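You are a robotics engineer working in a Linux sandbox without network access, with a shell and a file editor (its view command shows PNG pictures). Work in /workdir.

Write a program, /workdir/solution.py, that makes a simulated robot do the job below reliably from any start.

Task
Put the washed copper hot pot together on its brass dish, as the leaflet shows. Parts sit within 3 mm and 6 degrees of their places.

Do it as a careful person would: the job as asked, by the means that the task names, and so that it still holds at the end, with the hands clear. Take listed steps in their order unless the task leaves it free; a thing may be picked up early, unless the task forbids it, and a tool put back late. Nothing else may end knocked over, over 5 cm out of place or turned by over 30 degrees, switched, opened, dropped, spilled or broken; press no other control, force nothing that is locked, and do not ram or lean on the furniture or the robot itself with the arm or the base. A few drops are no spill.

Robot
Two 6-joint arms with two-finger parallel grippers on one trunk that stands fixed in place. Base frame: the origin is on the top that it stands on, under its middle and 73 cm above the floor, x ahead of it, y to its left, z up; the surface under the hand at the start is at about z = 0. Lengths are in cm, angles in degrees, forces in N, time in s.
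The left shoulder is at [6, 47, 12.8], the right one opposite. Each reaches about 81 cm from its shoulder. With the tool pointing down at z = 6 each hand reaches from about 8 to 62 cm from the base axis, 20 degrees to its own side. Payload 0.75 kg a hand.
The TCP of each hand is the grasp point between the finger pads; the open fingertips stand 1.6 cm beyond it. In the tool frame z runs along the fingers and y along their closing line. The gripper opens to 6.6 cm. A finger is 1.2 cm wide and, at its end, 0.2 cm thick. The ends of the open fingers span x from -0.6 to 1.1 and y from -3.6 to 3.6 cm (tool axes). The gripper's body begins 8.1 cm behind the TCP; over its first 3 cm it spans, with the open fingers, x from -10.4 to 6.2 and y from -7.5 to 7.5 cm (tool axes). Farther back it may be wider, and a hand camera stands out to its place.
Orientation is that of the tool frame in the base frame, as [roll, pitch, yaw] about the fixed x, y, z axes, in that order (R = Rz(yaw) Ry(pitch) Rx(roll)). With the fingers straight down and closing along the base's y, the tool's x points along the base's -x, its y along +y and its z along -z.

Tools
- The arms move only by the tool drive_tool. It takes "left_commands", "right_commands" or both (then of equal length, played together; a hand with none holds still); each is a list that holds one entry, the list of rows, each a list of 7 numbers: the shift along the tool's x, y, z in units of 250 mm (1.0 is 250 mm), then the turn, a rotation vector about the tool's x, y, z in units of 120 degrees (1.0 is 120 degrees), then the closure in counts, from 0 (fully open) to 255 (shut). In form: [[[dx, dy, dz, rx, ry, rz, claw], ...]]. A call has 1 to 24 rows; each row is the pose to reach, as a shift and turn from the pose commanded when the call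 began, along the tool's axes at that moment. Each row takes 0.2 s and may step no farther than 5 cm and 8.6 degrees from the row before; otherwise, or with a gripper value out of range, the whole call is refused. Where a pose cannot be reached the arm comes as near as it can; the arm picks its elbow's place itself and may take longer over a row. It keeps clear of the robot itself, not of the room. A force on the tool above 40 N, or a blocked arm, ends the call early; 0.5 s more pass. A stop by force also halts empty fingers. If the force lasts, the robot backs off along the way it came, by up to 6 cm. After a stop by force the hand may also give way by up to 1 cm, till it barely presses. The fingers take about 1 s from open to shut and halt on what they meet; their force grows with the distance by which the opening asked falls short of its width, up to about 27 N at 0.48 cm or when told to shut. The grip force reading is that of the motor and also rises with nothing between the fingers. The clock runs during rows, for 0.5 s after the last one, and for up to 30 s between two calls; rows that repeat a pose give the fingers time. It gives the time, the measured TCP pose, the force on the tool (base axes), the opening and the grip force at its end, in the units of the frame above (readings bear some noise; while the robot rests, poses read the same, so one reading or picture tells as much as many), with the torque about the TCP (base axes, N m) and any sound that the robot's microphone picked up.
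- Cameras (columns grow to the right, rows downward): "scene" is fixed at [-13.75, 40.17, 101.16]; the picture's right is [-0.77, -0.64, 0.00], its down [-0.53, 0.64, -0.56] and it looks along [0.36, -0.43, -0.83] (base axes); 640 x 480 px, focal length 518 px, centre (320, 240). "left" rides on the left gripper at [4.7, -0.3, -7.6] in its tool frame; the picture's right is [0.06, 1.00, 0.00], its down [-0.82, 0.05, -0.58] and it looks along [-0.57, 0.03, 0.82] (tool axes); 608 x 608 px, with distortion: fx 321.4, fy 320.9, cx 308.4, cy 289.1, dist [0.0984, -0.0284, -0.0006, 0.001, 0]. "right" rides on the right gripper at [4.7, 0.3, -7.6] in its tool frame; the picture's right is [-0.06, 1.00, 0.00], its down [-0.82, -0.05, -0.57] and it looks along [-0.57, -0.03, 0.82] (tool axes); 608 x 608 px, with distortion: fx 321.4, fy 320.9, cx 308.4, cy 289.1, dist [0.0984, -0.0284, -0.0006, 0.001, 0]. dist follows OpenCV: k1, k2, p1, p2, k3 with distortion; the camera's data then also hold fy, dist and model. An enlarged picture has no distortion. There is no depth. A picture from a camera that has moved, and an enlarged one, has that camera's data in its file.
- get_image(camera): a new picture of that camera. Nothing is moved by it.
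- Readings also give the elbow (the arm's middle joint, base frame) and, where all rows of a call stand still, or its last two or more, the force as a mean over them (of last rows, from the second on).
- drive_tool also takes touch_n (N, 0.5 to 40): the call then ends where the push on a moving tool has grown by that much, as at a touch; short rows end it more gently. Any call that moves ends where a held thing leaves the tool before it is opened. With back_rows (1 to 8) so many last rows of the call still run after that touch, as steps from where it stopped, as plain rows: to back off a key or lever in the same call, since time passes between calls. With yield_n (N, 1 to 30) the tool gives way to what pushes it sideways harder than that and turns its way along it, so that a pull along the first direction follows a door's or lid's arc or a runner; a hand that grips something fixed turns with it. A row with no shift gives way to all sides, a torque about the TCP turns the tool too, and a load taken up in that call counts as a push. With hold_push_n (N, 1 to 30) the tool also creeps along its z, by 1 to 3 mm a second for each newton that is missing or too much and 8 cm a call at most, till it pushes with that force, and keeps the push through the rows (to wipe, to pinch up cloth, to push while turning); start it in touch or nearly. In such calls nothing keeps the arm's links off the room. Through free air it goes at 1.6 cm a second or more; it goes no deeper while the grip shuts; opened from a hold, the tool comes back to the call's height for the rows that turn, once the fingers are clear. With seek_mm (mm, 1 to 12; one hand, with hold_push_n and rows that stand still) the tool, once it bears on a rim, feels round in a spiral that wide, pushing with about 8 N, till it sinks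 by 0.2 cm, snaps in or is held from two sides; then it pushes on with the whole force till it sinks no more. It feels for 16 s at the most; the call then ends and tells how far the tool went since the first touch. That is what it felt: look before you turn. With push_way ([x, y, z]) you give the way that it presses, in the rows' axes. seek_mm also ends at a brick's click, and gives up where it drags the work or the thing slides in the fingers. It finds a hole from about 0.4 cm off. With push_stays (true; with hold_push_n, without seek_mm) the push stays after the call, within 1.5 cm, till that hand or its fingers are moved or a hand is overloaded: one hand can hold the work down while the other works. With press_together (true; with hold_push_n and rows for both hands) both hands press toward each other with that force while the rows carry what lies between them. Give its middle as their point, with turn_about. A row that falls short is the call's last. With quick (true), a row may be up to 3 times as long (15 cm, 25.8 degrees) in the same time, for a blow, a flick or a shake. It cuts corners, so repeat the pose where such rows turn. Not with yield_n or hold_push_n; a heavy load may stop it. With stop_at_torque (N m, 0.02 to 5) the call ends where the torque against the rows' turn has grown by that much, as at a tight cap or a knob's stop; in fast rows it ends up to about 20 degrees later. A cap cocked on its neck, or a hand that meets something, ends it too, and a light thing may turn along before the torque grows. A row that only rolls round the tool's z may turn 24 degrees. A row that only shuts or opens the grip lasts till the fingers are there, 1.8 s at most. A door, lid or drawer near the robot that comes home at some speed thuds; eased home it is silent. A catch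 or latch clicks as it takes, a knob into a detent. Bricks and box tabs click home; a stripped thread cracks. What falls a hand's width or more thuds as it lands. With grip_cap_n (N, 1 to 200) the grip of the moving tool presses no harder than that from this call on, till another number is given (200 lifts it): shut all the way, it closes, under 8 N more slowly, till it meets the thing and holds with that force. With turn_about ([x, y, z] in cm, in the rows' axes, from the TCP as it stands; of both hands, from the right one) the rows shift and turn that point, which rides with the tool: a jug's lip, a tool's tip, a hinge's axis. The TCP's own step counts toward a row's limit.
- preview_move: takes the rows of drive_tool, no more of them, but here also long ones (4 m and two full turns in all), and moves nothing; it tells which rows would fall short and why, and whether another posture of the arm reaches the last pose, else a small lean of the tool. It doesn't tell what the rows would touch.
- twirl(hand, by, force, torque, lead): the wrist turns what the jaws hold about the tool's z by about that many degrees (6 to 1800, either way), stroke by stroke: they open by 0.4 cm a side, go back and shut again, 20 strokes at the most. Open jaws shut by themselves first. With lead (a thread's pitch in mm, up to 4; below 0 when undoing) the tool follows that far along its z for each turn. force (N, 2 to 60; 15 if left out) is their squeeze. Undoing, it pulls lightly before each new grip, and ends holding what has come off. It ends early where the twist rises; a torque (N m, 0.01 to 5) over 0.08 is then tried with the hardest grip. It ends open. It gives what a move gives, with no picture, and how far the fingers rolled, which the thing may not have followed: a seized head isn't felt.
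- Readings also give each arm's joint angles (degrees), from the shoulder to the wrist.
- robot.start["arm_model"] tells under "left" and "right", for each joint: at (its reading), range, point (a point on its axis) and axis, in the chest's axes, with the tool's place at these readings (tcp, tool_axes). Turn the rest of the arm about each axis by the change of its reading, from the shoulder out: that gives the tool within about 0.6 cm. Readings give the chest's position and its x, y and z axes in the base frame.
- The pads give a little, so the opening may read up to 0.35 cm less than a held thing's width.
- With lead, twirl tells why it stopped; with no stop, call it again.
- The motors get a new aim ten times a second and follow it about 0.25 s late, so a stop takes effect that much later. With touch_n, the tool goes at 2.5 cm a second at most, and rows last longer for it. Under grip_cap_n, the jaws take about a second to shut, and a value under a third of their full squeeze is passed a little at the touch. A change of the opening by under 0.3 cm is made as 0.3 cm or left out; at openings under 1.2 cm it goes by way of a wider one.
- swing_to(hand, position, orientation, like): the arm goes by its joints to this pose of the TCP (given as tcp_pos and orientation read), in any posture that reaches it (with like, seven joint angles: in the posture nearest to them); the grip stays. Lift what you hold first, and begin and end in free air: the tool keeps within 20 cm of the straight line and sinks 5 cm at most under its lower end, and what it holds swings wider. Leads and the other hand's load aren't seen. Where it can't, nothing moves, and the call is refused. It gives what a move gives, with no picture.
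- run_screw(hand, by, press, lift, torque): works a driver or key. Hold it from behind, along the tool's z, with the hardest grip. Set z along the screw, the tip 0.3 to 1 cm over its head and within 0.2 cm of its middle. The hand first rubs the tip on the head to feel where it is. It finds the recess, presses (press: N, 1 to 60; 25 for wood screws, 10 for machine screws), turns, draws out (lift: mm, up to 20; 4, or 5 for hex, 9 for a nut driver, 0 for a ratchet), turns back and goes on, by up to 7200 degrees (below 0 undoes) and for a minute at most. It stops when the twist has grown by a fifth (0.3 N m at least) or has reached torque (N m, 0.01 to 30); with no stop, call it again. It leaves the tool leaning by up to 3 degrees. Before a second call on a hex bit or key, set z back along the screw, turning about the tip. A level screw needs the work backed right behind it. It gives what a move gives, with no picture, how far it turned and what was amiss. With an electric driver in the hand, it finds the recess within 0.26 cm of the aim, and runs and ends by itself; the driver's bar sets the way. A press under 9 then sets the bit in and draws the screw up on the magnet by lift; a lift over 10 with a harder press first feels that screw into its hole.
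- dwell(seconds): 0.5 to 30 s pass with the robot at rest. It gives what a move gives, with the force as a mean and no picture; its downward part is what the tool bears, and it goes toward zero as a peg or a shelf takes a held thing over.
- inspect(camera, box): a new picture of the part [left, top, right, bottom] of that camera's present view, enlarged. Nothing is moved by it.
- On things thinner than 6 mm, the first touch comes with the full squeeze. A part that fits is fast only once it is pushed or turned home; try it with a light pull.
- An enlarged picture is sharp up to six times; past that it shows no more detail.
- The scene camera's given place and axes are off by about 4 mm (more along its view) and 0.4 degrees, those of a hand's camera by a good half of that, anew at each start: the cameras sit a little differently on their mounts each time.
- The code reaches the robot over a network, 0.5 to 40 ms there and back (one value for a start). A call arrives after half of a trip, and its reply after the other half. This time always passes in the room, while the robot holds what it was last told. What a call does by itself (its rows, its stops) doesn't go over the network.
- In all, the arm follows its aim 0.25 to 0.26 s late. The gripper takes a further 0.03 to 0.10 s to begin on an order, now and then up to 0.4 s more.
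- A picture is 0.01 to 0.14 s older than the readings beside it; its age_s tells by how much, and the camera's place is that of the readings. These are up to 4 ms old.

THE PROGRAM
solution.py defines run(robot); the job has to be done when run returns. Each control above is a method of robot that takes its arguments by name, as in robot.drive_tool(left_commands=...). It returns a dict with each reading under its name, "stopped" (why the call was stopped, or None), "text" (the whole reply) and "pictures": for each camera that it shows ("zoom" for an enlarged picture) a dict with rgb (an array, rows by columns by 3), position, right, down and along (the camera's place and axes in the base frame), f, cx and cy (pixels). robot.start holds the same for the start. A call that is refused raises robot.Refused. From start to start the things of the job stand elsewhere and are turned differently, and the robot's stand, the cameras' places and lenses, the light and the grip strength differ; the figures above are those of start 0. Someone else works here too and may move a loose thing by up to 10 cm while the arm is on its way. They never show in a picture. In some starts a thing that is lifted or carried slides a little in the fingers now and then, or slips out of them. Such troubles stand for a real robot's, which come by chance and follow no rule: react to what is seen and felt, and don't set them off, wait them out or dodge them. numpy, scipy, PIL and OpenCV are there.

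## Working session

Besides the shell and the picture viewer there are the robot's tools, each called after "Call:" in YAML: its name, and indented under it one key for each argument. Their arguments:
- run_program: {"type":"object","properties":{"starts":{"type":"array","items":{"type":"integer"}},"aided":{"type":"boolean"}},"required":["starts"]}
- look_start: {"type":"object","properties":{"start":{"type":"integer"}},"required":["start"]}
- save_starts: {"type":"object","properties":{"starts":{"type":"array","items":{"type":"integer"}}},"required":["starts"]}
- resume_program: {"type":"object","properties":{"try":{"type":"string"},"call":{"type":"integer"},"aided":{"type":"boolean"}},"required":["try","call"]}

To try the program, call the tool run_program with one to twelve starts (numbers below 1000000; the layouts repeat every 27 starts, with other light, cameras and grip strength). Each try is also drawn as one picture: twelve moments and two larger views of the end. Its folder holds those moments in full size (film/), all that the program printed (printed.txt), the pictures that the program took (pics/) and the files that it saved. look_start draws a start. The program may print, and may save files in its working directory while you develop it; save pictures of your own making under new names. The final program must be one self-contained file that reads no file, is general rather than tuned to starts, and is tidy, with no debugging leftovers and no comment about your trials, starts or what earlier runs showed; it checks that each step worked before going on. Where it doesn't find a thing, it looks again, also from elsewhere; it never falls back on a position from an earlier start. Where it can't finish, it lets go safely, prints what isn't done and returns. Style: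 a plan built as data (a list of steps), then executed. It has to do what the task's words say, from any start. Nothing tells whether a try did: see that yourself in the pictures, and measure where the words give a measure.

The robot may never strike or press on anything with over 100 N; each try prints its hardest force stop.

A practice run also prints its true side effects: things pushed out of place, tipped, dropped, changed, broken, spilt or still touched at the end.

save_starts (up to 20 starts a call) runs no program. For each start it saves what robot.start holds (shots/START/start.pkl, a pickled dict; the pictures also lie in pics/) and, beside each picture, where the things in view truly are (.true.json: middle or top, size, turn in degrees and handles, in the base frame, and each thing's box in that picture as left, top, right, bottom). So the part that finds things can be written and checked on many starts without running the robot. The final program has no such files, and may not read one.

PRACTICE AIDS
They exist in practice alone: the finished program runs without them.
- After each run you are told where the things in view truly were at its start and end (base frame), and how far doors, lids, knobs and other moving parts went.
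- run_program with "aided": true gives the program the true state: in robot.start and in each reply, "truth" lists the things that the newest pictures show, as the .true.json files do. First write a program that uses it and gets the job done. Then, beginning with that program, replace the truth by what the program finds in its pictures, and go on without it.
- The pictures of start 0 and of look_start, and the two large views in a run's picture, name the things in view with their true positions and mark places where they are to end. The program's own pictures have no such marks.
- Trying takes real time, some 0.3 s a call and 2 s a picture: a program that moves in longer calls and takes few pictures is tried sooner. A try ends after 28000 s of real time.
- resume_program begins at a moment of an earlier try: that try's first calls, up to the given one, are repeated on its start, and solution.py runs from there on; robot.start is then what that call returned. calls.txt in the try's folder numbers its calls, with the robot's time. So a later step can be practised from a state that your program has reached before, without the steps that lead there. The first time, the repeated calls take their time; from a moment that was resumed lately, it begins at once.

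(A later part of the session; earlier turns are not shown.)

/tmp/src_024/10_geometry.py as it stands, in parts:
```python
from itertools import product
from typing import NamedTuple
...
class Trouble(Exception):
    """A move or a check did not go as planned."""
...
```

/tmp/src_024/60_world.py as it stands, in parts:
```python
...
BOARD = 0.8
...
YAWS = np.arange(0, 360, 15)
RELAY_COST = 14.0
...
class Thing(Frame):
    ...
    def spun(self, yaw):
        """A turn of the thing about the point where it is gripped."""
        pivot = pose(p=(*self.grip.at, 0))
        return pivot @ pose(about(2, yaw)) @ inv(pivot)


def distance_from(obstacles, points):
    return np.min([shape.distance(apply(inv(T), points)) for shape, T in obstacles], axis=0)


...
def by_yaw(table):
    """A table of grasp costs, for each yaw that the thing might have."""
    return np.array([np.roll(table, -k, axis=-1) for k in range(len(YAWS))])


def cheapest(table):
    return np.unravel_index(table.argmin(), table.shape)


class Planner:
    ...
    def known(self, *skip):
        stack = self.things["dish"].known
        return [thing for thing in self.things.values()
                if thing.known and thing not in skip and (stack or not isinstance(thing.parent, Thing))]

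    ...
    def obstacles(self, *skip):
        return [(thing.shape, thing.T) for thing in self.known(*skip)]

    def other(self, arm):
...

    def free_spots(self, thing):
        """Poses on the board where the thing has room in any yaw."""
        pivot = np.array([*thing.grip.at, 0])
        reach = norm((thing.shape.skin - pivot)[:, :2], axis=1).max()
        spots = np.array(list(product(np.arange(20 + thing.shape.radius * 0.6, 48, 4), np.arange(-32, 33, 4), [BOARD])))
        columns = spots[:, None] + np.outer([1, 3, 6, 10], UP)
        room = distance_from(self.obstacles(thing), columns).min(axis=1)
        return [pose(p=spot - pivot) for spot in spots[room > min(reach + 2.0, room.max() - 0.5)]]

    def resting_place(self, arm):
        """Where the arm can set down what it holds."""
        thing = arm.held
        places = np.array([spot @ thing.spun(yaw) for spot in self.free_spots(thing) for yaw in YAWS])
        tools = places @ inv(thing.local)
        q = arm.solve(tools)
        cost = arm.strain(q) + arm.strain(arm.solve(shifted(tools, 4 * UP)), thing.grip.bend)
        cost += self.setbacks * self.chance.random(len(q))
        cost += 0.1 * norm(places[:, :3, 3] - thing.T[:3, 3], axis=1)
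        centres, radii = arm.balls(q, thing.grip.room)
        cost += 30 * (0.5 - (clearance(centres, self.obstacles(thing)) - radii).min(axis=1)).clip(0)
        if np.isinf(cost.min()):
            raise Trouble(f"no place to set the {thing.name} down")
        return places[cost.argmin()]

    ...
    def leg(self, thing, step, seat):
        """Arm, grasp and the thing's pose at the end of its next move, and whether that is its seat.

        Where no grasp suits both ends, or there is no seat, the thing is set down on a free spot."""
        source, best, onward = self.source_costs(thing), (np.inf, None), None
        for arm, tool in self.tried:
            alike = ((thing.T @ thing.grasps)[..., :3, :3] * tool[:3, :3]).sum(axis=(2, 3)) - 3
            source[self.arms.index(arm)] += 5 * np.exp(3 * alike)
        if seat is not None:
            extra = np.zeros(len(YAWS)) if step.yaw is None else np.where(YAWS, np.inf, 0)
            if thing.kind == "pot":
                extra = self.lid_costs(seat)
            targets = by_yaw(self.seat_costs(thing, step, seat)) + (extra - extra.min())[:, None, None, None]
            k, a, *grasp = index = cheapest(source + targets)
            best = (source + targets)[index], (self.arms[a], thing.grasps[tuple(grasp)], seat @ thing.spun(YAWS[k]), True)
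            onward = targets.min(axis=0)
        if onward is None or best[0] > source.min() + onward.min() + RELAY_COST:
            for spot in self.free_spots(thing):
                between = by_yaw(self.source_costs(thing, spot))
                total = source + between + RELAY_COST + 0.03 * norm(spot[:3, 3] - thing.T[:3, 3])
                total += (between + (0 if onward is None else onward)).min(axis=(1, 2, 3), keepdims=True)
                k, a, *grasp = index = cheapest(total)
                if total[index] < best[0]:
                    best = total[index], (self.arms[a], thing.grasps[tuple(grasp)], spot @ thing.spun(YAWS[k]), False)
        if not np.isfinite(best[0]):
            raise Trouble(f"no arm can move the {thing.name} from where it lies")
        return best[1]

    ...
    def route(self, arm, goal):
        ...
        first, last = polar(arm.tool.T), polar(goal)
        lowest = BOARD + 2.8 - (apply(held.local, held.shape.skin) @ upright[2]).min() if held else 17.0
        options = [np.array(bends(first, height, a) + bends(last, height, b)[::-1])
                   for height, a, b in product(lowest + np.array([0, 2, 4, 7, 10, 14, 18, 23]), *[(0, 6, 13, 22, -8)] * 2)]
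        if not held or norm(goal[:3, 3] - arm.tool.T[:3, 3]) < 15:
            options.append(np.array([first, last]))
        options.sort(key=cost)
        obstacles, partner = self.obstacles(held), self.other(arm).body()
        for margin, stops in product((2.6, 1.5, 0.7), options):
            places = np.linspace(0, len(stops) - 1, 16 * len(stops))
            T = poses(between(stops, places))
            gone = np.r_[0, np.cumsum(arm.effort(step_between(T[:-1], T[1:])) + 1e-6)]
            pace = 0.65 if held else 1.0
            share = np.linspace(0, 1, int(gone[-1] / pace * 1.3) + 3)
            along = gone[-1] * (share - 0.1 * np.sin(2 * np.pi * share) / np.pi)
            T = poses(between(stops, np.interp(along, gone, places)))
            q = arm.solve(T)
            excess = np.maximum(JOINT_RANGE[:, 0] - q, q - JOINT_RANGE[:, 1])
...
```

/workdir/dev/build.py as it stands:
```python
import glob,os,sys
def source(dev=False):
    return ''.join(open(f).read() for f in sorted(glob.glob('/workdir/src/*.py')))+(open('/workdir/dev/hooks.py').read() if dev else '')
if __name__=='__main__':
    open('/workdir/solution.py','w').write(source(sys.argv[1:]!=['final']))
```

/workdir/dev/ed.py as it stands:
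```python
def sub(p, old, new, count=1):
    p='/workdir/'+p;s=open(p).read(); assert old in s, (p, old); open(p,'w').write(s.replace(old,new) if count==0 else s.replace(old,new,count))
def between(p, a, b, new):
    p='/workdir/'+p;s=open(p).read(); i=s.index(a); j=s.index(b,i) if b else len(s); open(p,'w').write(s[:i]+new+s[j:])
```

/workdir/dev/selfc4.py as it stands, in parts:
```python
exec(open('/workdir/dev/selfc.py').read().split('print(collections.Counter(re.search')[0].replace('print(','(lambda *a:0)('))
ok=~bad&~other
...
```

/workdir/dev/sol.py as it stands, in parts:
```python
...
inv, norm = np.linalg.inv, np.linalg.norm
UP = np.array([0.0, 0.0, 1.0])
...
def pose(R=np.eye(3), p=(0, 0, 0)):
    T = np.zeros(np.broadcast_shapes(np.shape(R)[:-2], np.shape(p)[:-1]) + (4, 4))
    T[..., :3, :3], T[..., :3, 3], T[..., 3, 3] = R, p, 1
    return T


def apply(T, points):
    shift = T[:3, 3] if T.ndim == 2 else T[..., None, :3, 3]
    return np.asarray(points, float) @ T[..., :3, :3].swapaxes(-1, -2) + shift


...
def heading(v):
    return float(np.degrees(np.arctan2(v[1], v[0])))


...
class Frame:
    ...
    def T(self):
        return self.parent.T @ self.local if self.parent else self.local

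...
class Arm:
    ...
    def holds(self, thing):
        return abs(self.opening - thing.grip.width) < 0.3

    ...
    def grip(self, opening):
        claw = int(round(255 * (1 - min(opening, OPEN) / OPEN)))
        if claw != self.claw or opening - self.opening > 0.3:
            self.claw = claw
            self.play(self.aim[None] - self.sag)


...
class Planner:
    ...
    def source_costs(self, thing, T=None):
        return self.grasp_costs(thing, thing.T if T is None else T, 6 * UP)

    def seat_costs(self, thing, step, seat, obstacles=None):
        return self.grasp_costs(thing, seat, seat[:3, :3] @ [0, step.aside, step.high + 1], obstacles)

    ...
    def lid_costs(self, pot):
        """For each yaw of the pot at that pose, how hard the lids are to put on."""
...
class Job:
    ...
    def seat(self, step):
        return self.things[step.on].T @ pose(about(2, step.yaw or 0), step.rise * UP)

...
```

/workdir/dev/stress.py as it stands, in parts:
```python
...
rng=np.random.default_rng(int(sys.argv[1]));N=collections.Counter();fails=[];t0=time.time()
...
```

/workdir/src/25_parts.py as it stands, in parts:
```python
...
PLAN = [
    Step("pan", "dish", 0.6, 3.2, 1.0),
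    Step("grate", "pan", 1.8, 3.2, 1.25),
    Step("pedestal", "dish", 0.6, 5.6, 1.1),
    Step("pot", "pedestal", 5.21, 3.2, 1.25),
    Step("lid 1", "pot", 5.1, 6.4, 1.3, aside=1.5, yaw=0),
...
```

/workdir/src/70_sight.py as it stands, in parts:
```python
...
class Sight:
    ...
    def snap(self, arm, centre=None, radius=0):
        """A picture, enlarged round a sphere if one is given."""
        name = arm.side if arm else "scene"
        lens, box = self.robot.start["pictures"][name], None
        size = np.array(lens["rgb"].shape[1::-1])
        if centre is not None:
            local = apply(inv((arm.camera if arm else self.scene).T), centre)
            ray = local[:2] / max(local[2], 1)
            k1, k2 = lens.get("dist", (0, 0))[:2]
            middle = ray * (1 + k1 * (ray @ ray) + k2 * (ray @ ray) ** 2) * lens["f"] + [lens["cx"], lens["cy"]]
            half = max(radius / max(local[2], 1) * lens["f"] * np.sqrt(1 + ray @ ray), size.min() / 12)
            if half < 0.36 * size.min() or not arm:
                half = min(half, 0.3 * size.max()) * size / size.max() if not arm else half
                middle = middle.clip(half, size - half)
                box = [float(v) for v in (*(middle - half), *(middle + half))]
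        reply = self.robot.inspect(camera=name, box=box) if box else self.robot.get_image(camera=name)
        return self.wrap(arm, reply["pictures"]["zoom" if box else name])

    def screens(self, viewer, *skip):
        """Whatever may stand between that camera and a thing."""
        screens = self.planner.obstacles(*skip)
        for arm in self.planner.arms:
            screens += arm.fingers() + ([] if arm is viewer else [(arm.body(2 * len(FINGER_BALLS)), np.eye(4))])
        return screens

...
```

```bash
cd /workdir; cat > /tmp/e.py <<'EOF'
import sys; sys.path.insert(0,'/workdir/dev')
from ed import *
sub('src/60_world.py','''        return [(thing.shape, thing.T) for thing in self.known(*skip)]
''','''        """What the arms keep clear of. That includes the stack while its dish is being searched for."""
        return [(thing.shape, thing.T) for thing in self.things.values() if thing.known and thing not in skip]
''')
sub('src/70_sight.py','''        screens = self.planner.obstacles(*skip)
''','''        screens = [(thing.shape, thing.T) for thing in self.planner.known(*skip)]
''')
sub('src/70_sight.py','''        reply = self.robot.inspect(camera=name, box=box) if box else self.robot.get_image(camera=name)
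''','''        try:
            reply = self.robot.inspect(camera=name, box=box) if box else self.robot.get_image(camera=name)
        except self.robot.Refused as refusal:
            raise Trouble(f"a picture of the {name} camera was refused: {refusal}")
''')
sub('src/10_geometry.py','from itertools import product','''"""Puts the copper hot pot together on its brass dish.

PLAN lists the steps. The parts are found by laying models of their edges on the pictures. One Gaussian belief holds
the errors of the cameras, the joints and the parts, so that each picture also corrects the arms. While one hand
lowers a part into its seat, the camera of the other watches from the side.
Lengths are in cm and angles in degrees; rotation vectors are in radians.
"""
from itertools import product''')
EOF
python3 /tmp/e.py; cat dev/stress.py
```

```text
# random loose positions; full leg + routes + set-down routes
from tools import *
import sol,collections
ALL=pickle.load(open('dev/truth.pkl','rb'))
class Rb: pass
def put(arm,T):
    q=arm.solve(T);arm.joints.read=q;arm.joints.correct(0)
def park(arm): return pose(DOWN,arm.shoulder[:3,3]+[21,0,13])
rng=np.random.default_rng(int(sys.argv[1]));N=collections.Counter();fails=[];t0=time.time()
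while time.time()-t0<float(sys.argv[2]):
    s=int(rng.integers(27))
    rb=Rb();rb.start=pickle.load(open(f'shots/{s}/start.pkl','rb'));B=Belief();arms=[Arm(rb,B,h) for h in('left','right')]
    things={n:Thing(B,n) for n in ['dish']+[p.part for p in PLAN]};k=0
    for t in ALL[s]:
        n=key(t['name'])
        if n=='lid': k+=1;n=f'lid {k}'
        if n in things: things[n].local=truthpose(t);things[n].known=True
    P=Planner(arms,things)
    for a in arms: put(a,park(a));a.opening=6.6
    i=int(rng.choice([0,1,2,3,3,4,4,4,5,5,5,6,7]))
    for step in PLAN[:i]:
        things[step.part].reset(things[step.on].T@pose(about(2,step.yaw if step.yaw is not None else rng.uniform(0,360)),step.rise*UP),spread(1,1));things[step.part].known=True
    step=PLAN[i];th=things[step.part];seat=things[step.on].T@pose(about(2,step.yaw or 0),step.rise*UP)
    if not th.known: continue
    if rng.random()<.4:
        sp=P.free_spots(th);th.local=sp[rng.integers(len(sp))]@th.spun(rng.uniform(0,360))
    else:
        T=shifted(th.T@th.spun(rng.uniform(-60,60)),np.r_[rng.uniform(-7,7,2),0])
        if (clearance(apply(T,th.shape.skin)+UP,P.obstacles(th))).min()<.5: continue
        th.local=T
    N['cases']+=1;what='';start=th.T[:3,3].copy()
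    def route(arm,goal,w):
        global what;what=w;global last;last=(arm,goal);return P.route(arm,goal)
    try:
        for it in range(3):
            what='leg';arm,G,T,final=P.leg(th,step,seat)
            h=P.hover(arm,th,th.T@G,th.shape.skin[:,2].max()-th.grip.low+1.3);route(arm,h,'hover');put(arm,shifted(th.T@G,3*UP));th.reset(inv(G),spread(1,1),arm.tool);arm.held=th;arm.opening=th.grip.width
            hov=T@pose(p=(0,step.aside,step.high))@G if final else shifted(T@G,3*UP)
            route(arm,hov,'carry' if final else 'relay');put(arm,hov)
            if final:
                put(arm,shifted(T@G,(step.low+3.5)*UP));what='rest';R=P.resting_place(arm);route(arm,shifted(R,3*UP)@G,'back')
            arm.held=None;arm.opening=6.6;th.reset(T,spread(1,1));put(arm,shifted(T@G,(th.shape.skin[:,2].max()-th.grip.low+2)*UP));route(arm,park(arm),'park');put(arm,park(arm))
            if final: break
            N['relays']+=1
        else: N['loop']+=1;print('loop',s,step.part,start)
    except Trouble as e:
        N[what]+=1;print(s,step.part,what,start,'dish',things['dish'].T[:2,3],e,flush=True)
        if what not in('leg','rest'):
            for a in arms: a.robot=None
            fails.append((P,arms.index(last[0]),last[1],what,step.part))
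print(N);pickle.dump(fails,open(f'/tmp/fails{sys.argv[1]}.pkl','wb'))
```

```bash
cd /workdir; export OMP_NUM_THREADS=1; (timeout 520 python3 dev/stress.py 11 480 > /tmp/s11.txt 2>&1 &); sleep 3; timeout 520 python3 dev/stress.py 12 480 > /tmp/s12.txt 2>&1; sleep 5; cat /tmp/s11.txt /tmp/s12.txt | cut -c1-170
```

```text
9 lid 2 leg [ 38.38 -27.81   0.8 ] dish [35.6  6.6] no arm can move the lid 2 from where it lies
23 lid 2 leg [ 24.97 -18.82   0.8 ] dish [44.8  3.6] no arm can move the lid 2 from where it lies
13 lid 2 back [41.77 17.8   0.8 ] dish [35.4 -7.7] no clear way for the right arm
2 lid 1 leg [46.24 28.44  0.8 ] dish [43.8 -1.6] no arm can move the lid 1 from where it lies
9 lid 2 leg [ 36.12 -20.46   0.8 ] dish [35.6  6.6] no arm can move the lid 2 from where it lies
Counter({'cases': 241, 'relays': 39, 'leg': 4, 'back': 1})
13 lid 1 back [44.75 34.73  0.8 ] dish [35.4 -7.7] no clear way for the right arm
6 lid 2 back [16.33 21.37  0.8 ] dish [ 31.7 -21.5] no clear way for the right arm
14 lid 1 leg [44.98 33.32  0.8 ] dish [44.6 -3.3] no arm can move the lid 1 from where it lies
23 lid 2 carry [28.93 36.54  0.8 ] dish [44.8  3.6] no clear way for the left arm
Counter({'cases': 244, 'relays': 39, 'back': 2, 'leg': 1, 'carry': 1})
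```

```bash
cd /workdir; export OMP_NUM_THREADS=1; python3 - <<'EOF'
s=open('dev/stress.py').read()
s=s.replace("i=int(rng.choice([0,1,2,3,3,4,4,4,5,5,5,6,7]))","i=int(rng.choice([4,5]))")
s=s.replace("e,flush=True)","e,'src',P.source_costs(th).min().round(1) if what=='leg' else '','seat',P.seat_costs(th,step,seat).min().round(1),'seatyaw',round(heading(seat[:3,1])),'lidcosts',P.lid_costs(things['pot'].T).round()[:12] if what=='leg' else '',flush=True)")
open('dev/stress2.py','w').write(s)
EOF
(timeout 420 python3 dev/stress2.py 21 360 > /tmp/s11.txt 2>&1 &); sleep 3; timeout 420 python3 dev/stress2.py 22 360 > /tmp/s12.txt 2>&1; sleep 5; cat /tmp/s11.txt /tmp/s12.txt | cut -c1-250
```

```text
9 lid 1 leg [ 40.42 -29.74   0.8 ] dish [35.6  6.6] no arm can move the lid 1 from where it lies src 0.4 seat 1.6 seatyaw 55 lidcosts [10.  8.  8.  9. 13. 13. 16. 21. 19. 16. 13. 11.]
9 lid 2 leg [ 38.6  -20.33   0.8 ] dish [35.6  6.6] no arm can move the lid 2 from where it lies src 0.4 seat 0.9 seatyaw 96 lidcosts [18. 20. 20. 22. 19. 15. 14. 14. 13. 14. 14. 17.]
6 lid 2 back [22.38 22.06  0.8 ] dish [ 31.7 -21.5] no clear way for the right arm src  seat 0.8 seatyaw -110 lidcosts 
9 lid 2 leg [ 32.71 -30.38   0.8 ] dish [35.6  6.6] no arm can move the lid 2 from where it lies src 0.4 seat 1.1 seatyaw 84 lidcosts [15. 15. 15. 17. 18. 17. 15. 14. 14. 14. 15. 15.]
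15 lid 1 carry [42.88 30.94  0.8 ] dish [31.1 -8.9] no clear way for the right arm src  seat 1.1 seatyaw -70 lidcosts 
8 lid 2 back [34.46 16.24  0.8 ] dish [ 37.6 -19.4] no clear way for the right arm src  seat 1.4 seatyaw -7 lidcosts 
Counter({'cases': 152, 'relays': 39, 'leg': 3, 'back': 2, 'carry': 1})
11 lid 2 back [24.17 32.53  0.8 ] dish [29.2  3.4] no clear way for the left arm src  seat 3.7 seatyaw -12 lidcosts 
15 lid 2 carry [39.33 12.68  0.8 ] dish [31.1 -8.9] no clear way for the right arm src  seat 0.9 seatyaw -93 lidcosts 
0 lid 2 back [30.08 -4.49  0.8 ] dish [ 43.1 -15.2] no clear way for the right arm src  seat 3.4 seatyaw 107 lidcosts 
13 lid 1 back [34.55 23.21  0.8 ] dish [35.4 -7.7] no clear way for the right arm src  seat 3.5 seatyaw -3 lidcosts 
Counter({'cases': 134, 'relays': 39, 'back': 3, 'carry': 1})
```

```bash
cd /workdir; cat dev/routedbg.py; ls -la /tmp/fails*.pkl
```

```text
from tools import *
import sol,inspect as I,textwrap
src=textwrap.dedent(I.getsource(Planner.route))
src=src.replace("            continue\n","            LOG.append(('joint',np.unravel_index((excess-np.maximum(excess[0], excess[-1]).clip(0)).argmax(),excess.shape)[1],abs(np.diff(q, axis=0)).max()));continue\n").replace("        if (room >= need).all():","        i=(room-need).argmin();LOG.append(('room',margin,round((room-need).min(),2),round(room[i],2),i,len(room),int((np.minimum(clearance(centres, obstacles), partner.distance(centres) - 1.5) - radii)[i].argmin()),room[0].round(2),room[-1].round(2)))\n        if (room >= need).all():")
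sol.LOG=[];exec(src,sol.__dict__)
for f in sorted(glob.glob('/tmp/fails*.pkl')):
    for P,a,goal,what,part in pickle.load(open(f,'rb')):
        sol.LOG.clear();arm=P.arms[a]
        try: sol.route(P,arm,goal);print('ok now');continue
        except Trouble: pass
        print(what,part,'q0',arm.joints.read.round(),'q1',arm.solve(goal).round())
        import collections
        print('  ',collections.Counter((l[0],int(l[1])) for l in sol.LOG if l[0]=='joint'))
        for l in sorted((l for l in sol.LOG if l[0]=='room'),key=lambda l:-l[2])[:2]: print('  ',*l)
-rw-r--r-- 1 agent agent 5772002 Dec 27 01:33 /tmp/fails1.pkl
-rw-r--r-- 1 agent agent 5780691 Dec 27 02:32 /tmp/fails11.pkl
-rw-r--r-- 1 agent agent 6514411 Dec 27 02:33 /tmp/fails12.pkl
-rw-r--r-- 1 agent agent 6505721 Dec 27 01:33 /tmp/fails2.pkl
-rw-r--r-- 1 agent agent 6514411 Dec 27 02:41 /tmp/fails21.pkl
-rw-r--r-- 1 agent agent 6881306 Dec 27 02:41 /tmp/fails22.pkl
```

```bash
cd /workdir; rm /tmp/fails1.pkl /tmp/fails2.pkl; OMP_NUM_THREADS=1 timeout 500 python3 dev/routedbg.py | cut -c1-190
```

```text
back lid 2 q0 [ 55.  36.  51. -18.  82.  62.] q1 [72. 47. 58. -5. 56. 14.]
   Counter({('joint', 2): 246})
   room 0.7 -0.19 0.51 30 38 67 0.66 1.44
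   room 0.7 -0.22 0.48 33 41 67 0.66 1.44
back lid 1 q0 [ 55.  36.  52. -16.  80.  55.] q1 [72. 47. 58. -5. 56. 14.]
   Counter({('joint', 2): 249})
   room 0.7 -0.08 0.62 28 35 67 0.66 1.69
   room 0.7 -0.2 0.35 1 38 54 0.66 1.69
back lid 2 q0 [  19.   20.   82.   38.   91. -111.] q1 [ 82.  41.  76. -42.  74. 113.]
   Counter({('joint', 4): 288, ('joint', 2): 12})
   room 0.7 -0.7 0.0 3 97 53 0.66 2.79
   room 0.7 -0.7 0.0 3 100 53 0.66 2.79
carry lid 2 q0 [ -3.  32.  97. -13.  99. 167.] q1 [-68.  48.  40.  47.  74. -74.]
   Counter({('joint', 4): 558, ('joint', 5): 21})
   room 0.7 -0.17 0.53 72 138 32 3.8 2.05
   room 0.7 -0.7 0.0 6 142 77 3.8 2.05
back lid 2 q0 [ 69.  -8. 119. -54.  65.  97.] q1 [  29.   48.   70.   57.   63. -104.]
   Counter({('joint', 2): 84, ('joint', 4): 39})
   room 1.5 -0.16 0.26 64 67 28 0.66 0.33
   room 0.7 -0.16 0.26 64 67 28 0.66 0.33
carry lid 1 q0 [ 76.  51.  51. -16.  65.  51.] q1 [ 41.  18.  76.  19.  80. -72.]
   Counter({('joint', 2): 186})
   room 0.7 -0.27 0.43 7 52 77 2.72 2.05
   room 0.7 -0.27 0.43 7 63 77 2.72 2.05
back lid 2 q0 [  20.   36.   60.   38.   97. -107.] q1 [ 82.  41.  76. -42.  74. 113.]
   Counter({('joint', 4): 408, ('joint', 2): 9})
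   room 0.7 -0.41 0.15 1 108 53 0.66 3.43
   room 1.5 -0.55 0.95 100 108 101 0.66 3.43
back lid 2 q0 [-62.  34.  56.  12.  74. -37.] q1 [-41.  36.  77.  -2.  47.   5.]
   Counter({('joint', 2): 150})
   room 1.5 -0.19 0.36 1 32 50 0.66 1.41
   room 0.7 -0.19 0.36 1 32 50 0.66 1.41
carry lid 2 q0 [ 76.  51.  51. -16.  65.  51.] q1 [ 45.   9.  86.  14.  70. -45.]
   Counter({('joint', 2): 180})
   room 0.7 -0.35 0.35 7 56 77 2.47 2.05
   room 0.7 -0.4 0.3 7 42 77 2.47 2.05
back lid 2 q0 [ 43.  38.  47.   7.  88. -49.] q1 [62. 35. 77. -0. 58.  2.]
   Counter({('joint', 2): 165})
   room 0.7 -0.14 0.56 35 43 105 0.66 1.47
   room 0.7 -0.14 0.56 40 48 105 0.66 1.47
back lid 1 q0 [ 55.  36.  52. -17.  81.  59.] q1 [72. 47. 58. -5. 56. 14.]
   Counter({('joint', 2): 246})
   room 0.7 -0.0 0.7 29 37 67 0.66 1.69
   room 0.7 -0.2 0.35 1 39 54 0.66 1.69
```

```bash
cd /workdir; cat > /tmp/e.py <<'EOF'
import sys; sys.path.insert(0,'/workdir/dev')
from ed import *
between('src/60_world.py','    def free_spots','        tools = places @ inv(thing.local)','''    def free_spots(self, thing):
        """Poses on the board where the thing has room, each with a cost for how cramped it is in each yaw."""
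        grid = product(np.arange(20 + thing.shape.radius * 0.6, 48, 4), np.arange(-32, 33, 4), [BOARD])
        prism = np.vstack([thing.shape.skin * [1, 1, 0] + height * UP for height in (1, 4, 8)])
        prisms, obstacles = apply(thing.spun(YAWS), prism), self.obstacles(thing)
        for spot in np.array(list(grid)) - [*thing.grip.at, 0]:
            room = distance_from(obstacles, prisms + spot).min(axis=1)
            if room.max() > 1.2:
                yield pose(p=spot), np.where(room > 1.2, 5 * (3 - room).clip(0), np.inf)

    def resting_place(self, arm):
        """Where the arm can set down what it holds."""
        thing = arm.held
        spots, cramped = zip(*self.free_spots(thing))
        places = np.concatenate([spot @ thing.spun(YAWS) for spot in spots])
''')
sub('src/60_world.py','''        cost += self.setbacks * self.chance.random(len(q))
''','''        cost += np.concatenate(cramped) + self.setbacks * self.chance.random(len(q))
''')
sub('src/60_world.py','''            for spot in self.free_spots(thing):
                between = by_yaw(self.source_costs(thing, spot))
                total = source + between + RELAY_COST + 0.03 * norm(spot[:3, 3] - thing.T[:3, 3])
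''','''            for spot, cramped in self.free_spots(thing):
                between = by_yaw(self.source_costs(thing, spot))
                total = source + between + cramped[:, None, None, None]
                total += RELAY_COST + 0.03 * norm(spot[:3, 3] - thing.T[:3, 3])
''')
sub('src/60_world.py','''        for margin, stops in product((2.6, 1.5, 0.7), options):
''','''        for margin, stops in product((2.6, 1.5, 0.7, 0.3)[:3 + (self.setbacks > 1)], options):
''')
for f in('dev/stress.py','dev/stress2.py'):
    sub(f,"sp=P.free_spots(th);th.local=sp[rng.integers(len(sp))]@th.spun(rng.uniform(0,360))","sp=list(P.free_spots(th));sp,c=sp[rng.integers(len(sp))];th.local=sp@th.spun(YAWS[(c+3*rng.random(len(c))).argmin()])")
EOF
python3 /tmp/e.py; sed -n '/def leg/,/return best\[1\]/p' src/60_world.py; export OMP_NUM_THREADS=1; (timeout 480 python3 dev/stress2.py 21 420 > /tmp/s11.txt 2>&1 &); sleep 3; timeout 480 python3 dev/stress.py 22 420 > /tmp/s12.txt 2>&1; sleep 8; cat /tmp/s11.txt /tmp/s12.txt | cut -c1-250
```

```text
    def leg(self, thing, step, seat):
        """Arm, grasp and the thing's pose at the end of its next move, and whether that is its seat.

        Where no grasp suits both ends, or there is no seat, the thing is set down on a free spot."""
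        source, best, onward = self.source_costs(thing), (np.inf, None), None
        for arm, tool in self.tried:
            alike = ((thing.T @ thing.grasps)[..., :3, :3] * tool[:3, :3]).sum(axis=(2, 3)) - 3
            source[self.arms.index(arm)] += 5 * np.exp(3 * alike)
        if seat is not None:
            extra = np.zeros(len(YAWS)) if step.yaw is None else np.where(YAWS, np.inf, 0)
            if thing.kind == "pot":
                extra = self.lid_costs(seat)
            targets = by_yaw(self.seat_costs(thing, step, seat)) + (extra - extra.min())[:, None, None, None]
            k, a, *grasp = index = cheapest(source + targets)
            best = (source + targets)[index], (self.arms[a], thing.grasps[tuple(grasp)], seat @ thing.spun(YAWS[k]), True)
            onward = targets.min(axis=0)
        if onward is None or best[0] > source.min() + onward.min() + RELAY_COST:
            for spot, cramped in self.free_spots(thing):
                between = by_yaw(self.source_costs(thing, spot))
                total = source + between + cramped[:, None, None, None]
                total += RELAY_COST + 0.03 * norm(spot[:3, 3] - thing.T[:3, 3])
                total += (between + (0 if onward is None else onward)).min(axis=(1, 2, 3), keepdims=True)
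                k, a, *grasp = index = cheapest(total)
                if total[index] < best[0]:
                    best = total[index], (self.arms[a], thing.grasps[tuple(grasp)], spot @ thing.spun(YAWS[k]), False)
        if not np.isfinite(best[0]):
            raise Trouble(f"no arm can move the {thing.name} from where it lies")
        return best[1]
25 lid 1 leg [50.1 -8.   0.8] dish [ 32.1 -12.5] no arm can move the lid 1 from where it lies src inf seat 1.2 seatyaw -53 lidcosts [206. 206. 208. 209. 211. 214. 213. 212. 210. 209. 208. 206.]
Counter({'cases': 162, 'relays': 53, 'leg': 1})
9 lid 2 leg [ 49.43 -10.5    0.8 ] dish [35.6  6.6] no arm can move the lid 2 from where it lies
Counter({'cases': 232, 'relays': 26, 'leg': 1})
```

```bash
cd /workdir; cat > /tmp/e.py <<'EOF'
import sys; sys.path.insert(0,'/workdir/dev')
from ed import *
between('src/60_world.py','        Where no grasp suits both ends, or there','                k, a, *grasp = index = cheapest(total)','''        Where no grasp suits both ends, the thing is first set down on a free spot."""
        source = self.source_costs(thing)
        for arm, tool in self.tried:
            alike = ((thing.T @ thing.grasps)[..., :3, :3] * tool[:3, :3]).sum(axis=(2, 3)) - 3
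            source[self.arms.index(arm)] += 5 * np.exp(3 * alike)
        extra = np.zeros(len(YAWS)) if step.yaw is None else np.where(YAWS, np.inf, 0)
        if thing.kind == "pot":
            extra = self.lid_costs(seat)
        targets = by_yaw(self.seat_costs(thing, step, seat)) + (extra - extra.min())[:, None, None, None]
        k, a, *grasp = index = cheapest(source + targets)
        best = (source + targets)[index], (self.arms[a], thing.grasps[tuple(grasp)], seat @ thing.spun(YAWS[k]), True)
        onward = targets.min(axis=0)
        if best[0] > source.min() + onward.min() + RELAY_COST:
            for spot, cramped in self.free_spots(thing):
                between = by_yaw(self.source_costs(thing, spot))
                total = source + between + (between + onward).min(axis=(1, 2, 3), keepdims=True)
                total += RELAY_COST + cramped[:, None, None, None] + 0.03 * norm(spot[:3, 3] - thing.T[:3, 3])
''')
between('src/60_world.py','        spots, cramped = zip(*self.free_spots(thing))','        tools = places @ inv','''        free = list(self.free_spots(thing))
        if not free:
            raise Trouble(f"no room to set the {thing.name} down")
        spots, cramped = zip(*free)
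        places = np.concatenate([spot @ thing.spun(YAWS) for spot in spots])
''')
EOF
python3 /tmp/e.py; sed -n '/def free_spots/,/def hover/p' src/60_world.py; python3 dev/build.py; OMP_NUM_THREADS=1 timeout 200 python3 dev/stress2.py 31 60
```

```text
    def free_spots(self, thing):
        """Poses on the board where the thing has room, each with a cost for how cramped it is in each yaw."""
        grid = product(np.arange(20 + thing.shape.radius * 0.6, 48, 4), np.arange(-32, 33, 4), [BOARD])
        prism = np.vstack([thing.shape.skin * [1, 1, 0] + height * UP for height in (1, 4, 8)])
        prisms, obstacles = apply(thing.spun(YAWS), prism), self.obstacles(thing)
        for spot in np.array(list(grid)) - [*thing.grip.at, 0]:
            room = distance_from(obstacles, prisms + spot).min(axis=1)
            if room.max() > 1.2:
                yield pose(p=spot), np.where(room > 1.2, 5 * (3 - room).clip(0), np.inf)

    def resting_place(self, arm):
        """Where the arm can set down what it holds."""
        thing = arm.held
        free = list(self.free_spots(thing))
        if not free:
            raise Trouble(f"no room to set the {thing.name} down")
        spots, cramped = zip(*free)
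        places = np.concatenate([spot @ thing.spun(YAWS) for spot in spots])
        tools = places @ inv(thing.local)
        q = arm.solve(tools)
        cost = arm.strain(q) + arm.strain(arm.solve(shifted(tools, 4 * UP)), thing.grip.bend)
        cost += np.concatenate(cramped) + self.setbacks * self.chance.random(len(q))
        cost += 0.1 * norm(places[:, :3, 3] - thing.T[:3, 3], axis=1)
        centres, radii = arm.balls(q, thing.grip.room)
        cost += 30 * (0.5 - (clearance(centres, self.obstacles(thing)) - radii).min(axis=1)).clip(0)
        if np.isinf(cost.min()):
            raise Trouble(f"no place to set the {thing.name} down")
        return places[cost.argmin()]

    def hemmed_in(self, arm):
        centres, radii = arm.balls(arm.joints.read, arm.opening)
        everything = [(thing.shape, thing.T) for thing in self.things.values()]
        return (clearance(centres, everything) - radii).min() < 4

    def leg(self, thing, step, seat):
        """Arm, grasp and the thing's pose at the end of its next move, and whether that is its seat.

        Where no grasp suits both ends, the thing is first set down on a free spot."""
        source = self.source_costs(thing)
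        for arm, tool in self.tried:
            alike = ((thing.T @ thing.grasps)[..., :3, :3] * tool[:3, :3]).sum(axis=(2, 3)) - 3
            source[self.arms.index(arm)] += 5 * np.exp(3 * alike)
        extra = np.zeros(len(YAWS)) if step.yaw is None else np.where(YAWS, np.inf, 0)
        if thing.kind == "pot":
            extra = self.lid_costs(seat)
        targets = by_yaw(self.seat_costs(thing, step, seat)) + (extra - extra.min())[:, None, None, None]
        k, a, *grasp = index = cheapest(source + targets)
        best = (source + targets)[index], (self.arms[a], thing.grasps[tuple(grasp)], seat @ thing.spun(YAWS[k]), True)
        onward = targets.min(axis=0)
        if best[0] > source.min() + onward.min() + RELAY_COST:
            for spot, cramped in self.free_spots(thing):
                between = by_yaw(self.source_costs(thing, spot))
                total = source + between + (between + onward).min(axis=(1, 2, 3), keepdims=True)
                total += RELAY_COST + cramped[:, None, None, None] + 0.03 * norm(spot[:3, 3] - thing.T[:3, 3])
                k, a, *grasp = index = cheapest(total)
                if total[index] < best[0]:
                    best = total[index], (self.arms[a], thing.grasps[tuple(grasp)], spot @ thing.spun(YAWS[k]), False)
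        if not np.isfinite(best[0]):
            raise Trouble(f"no arm can move the {thing.name} from where it lies")
        return best[1]

    def hover(self, arm, thing, tool, clear):
Counter({'cases': 25, 'relays': 6})
```

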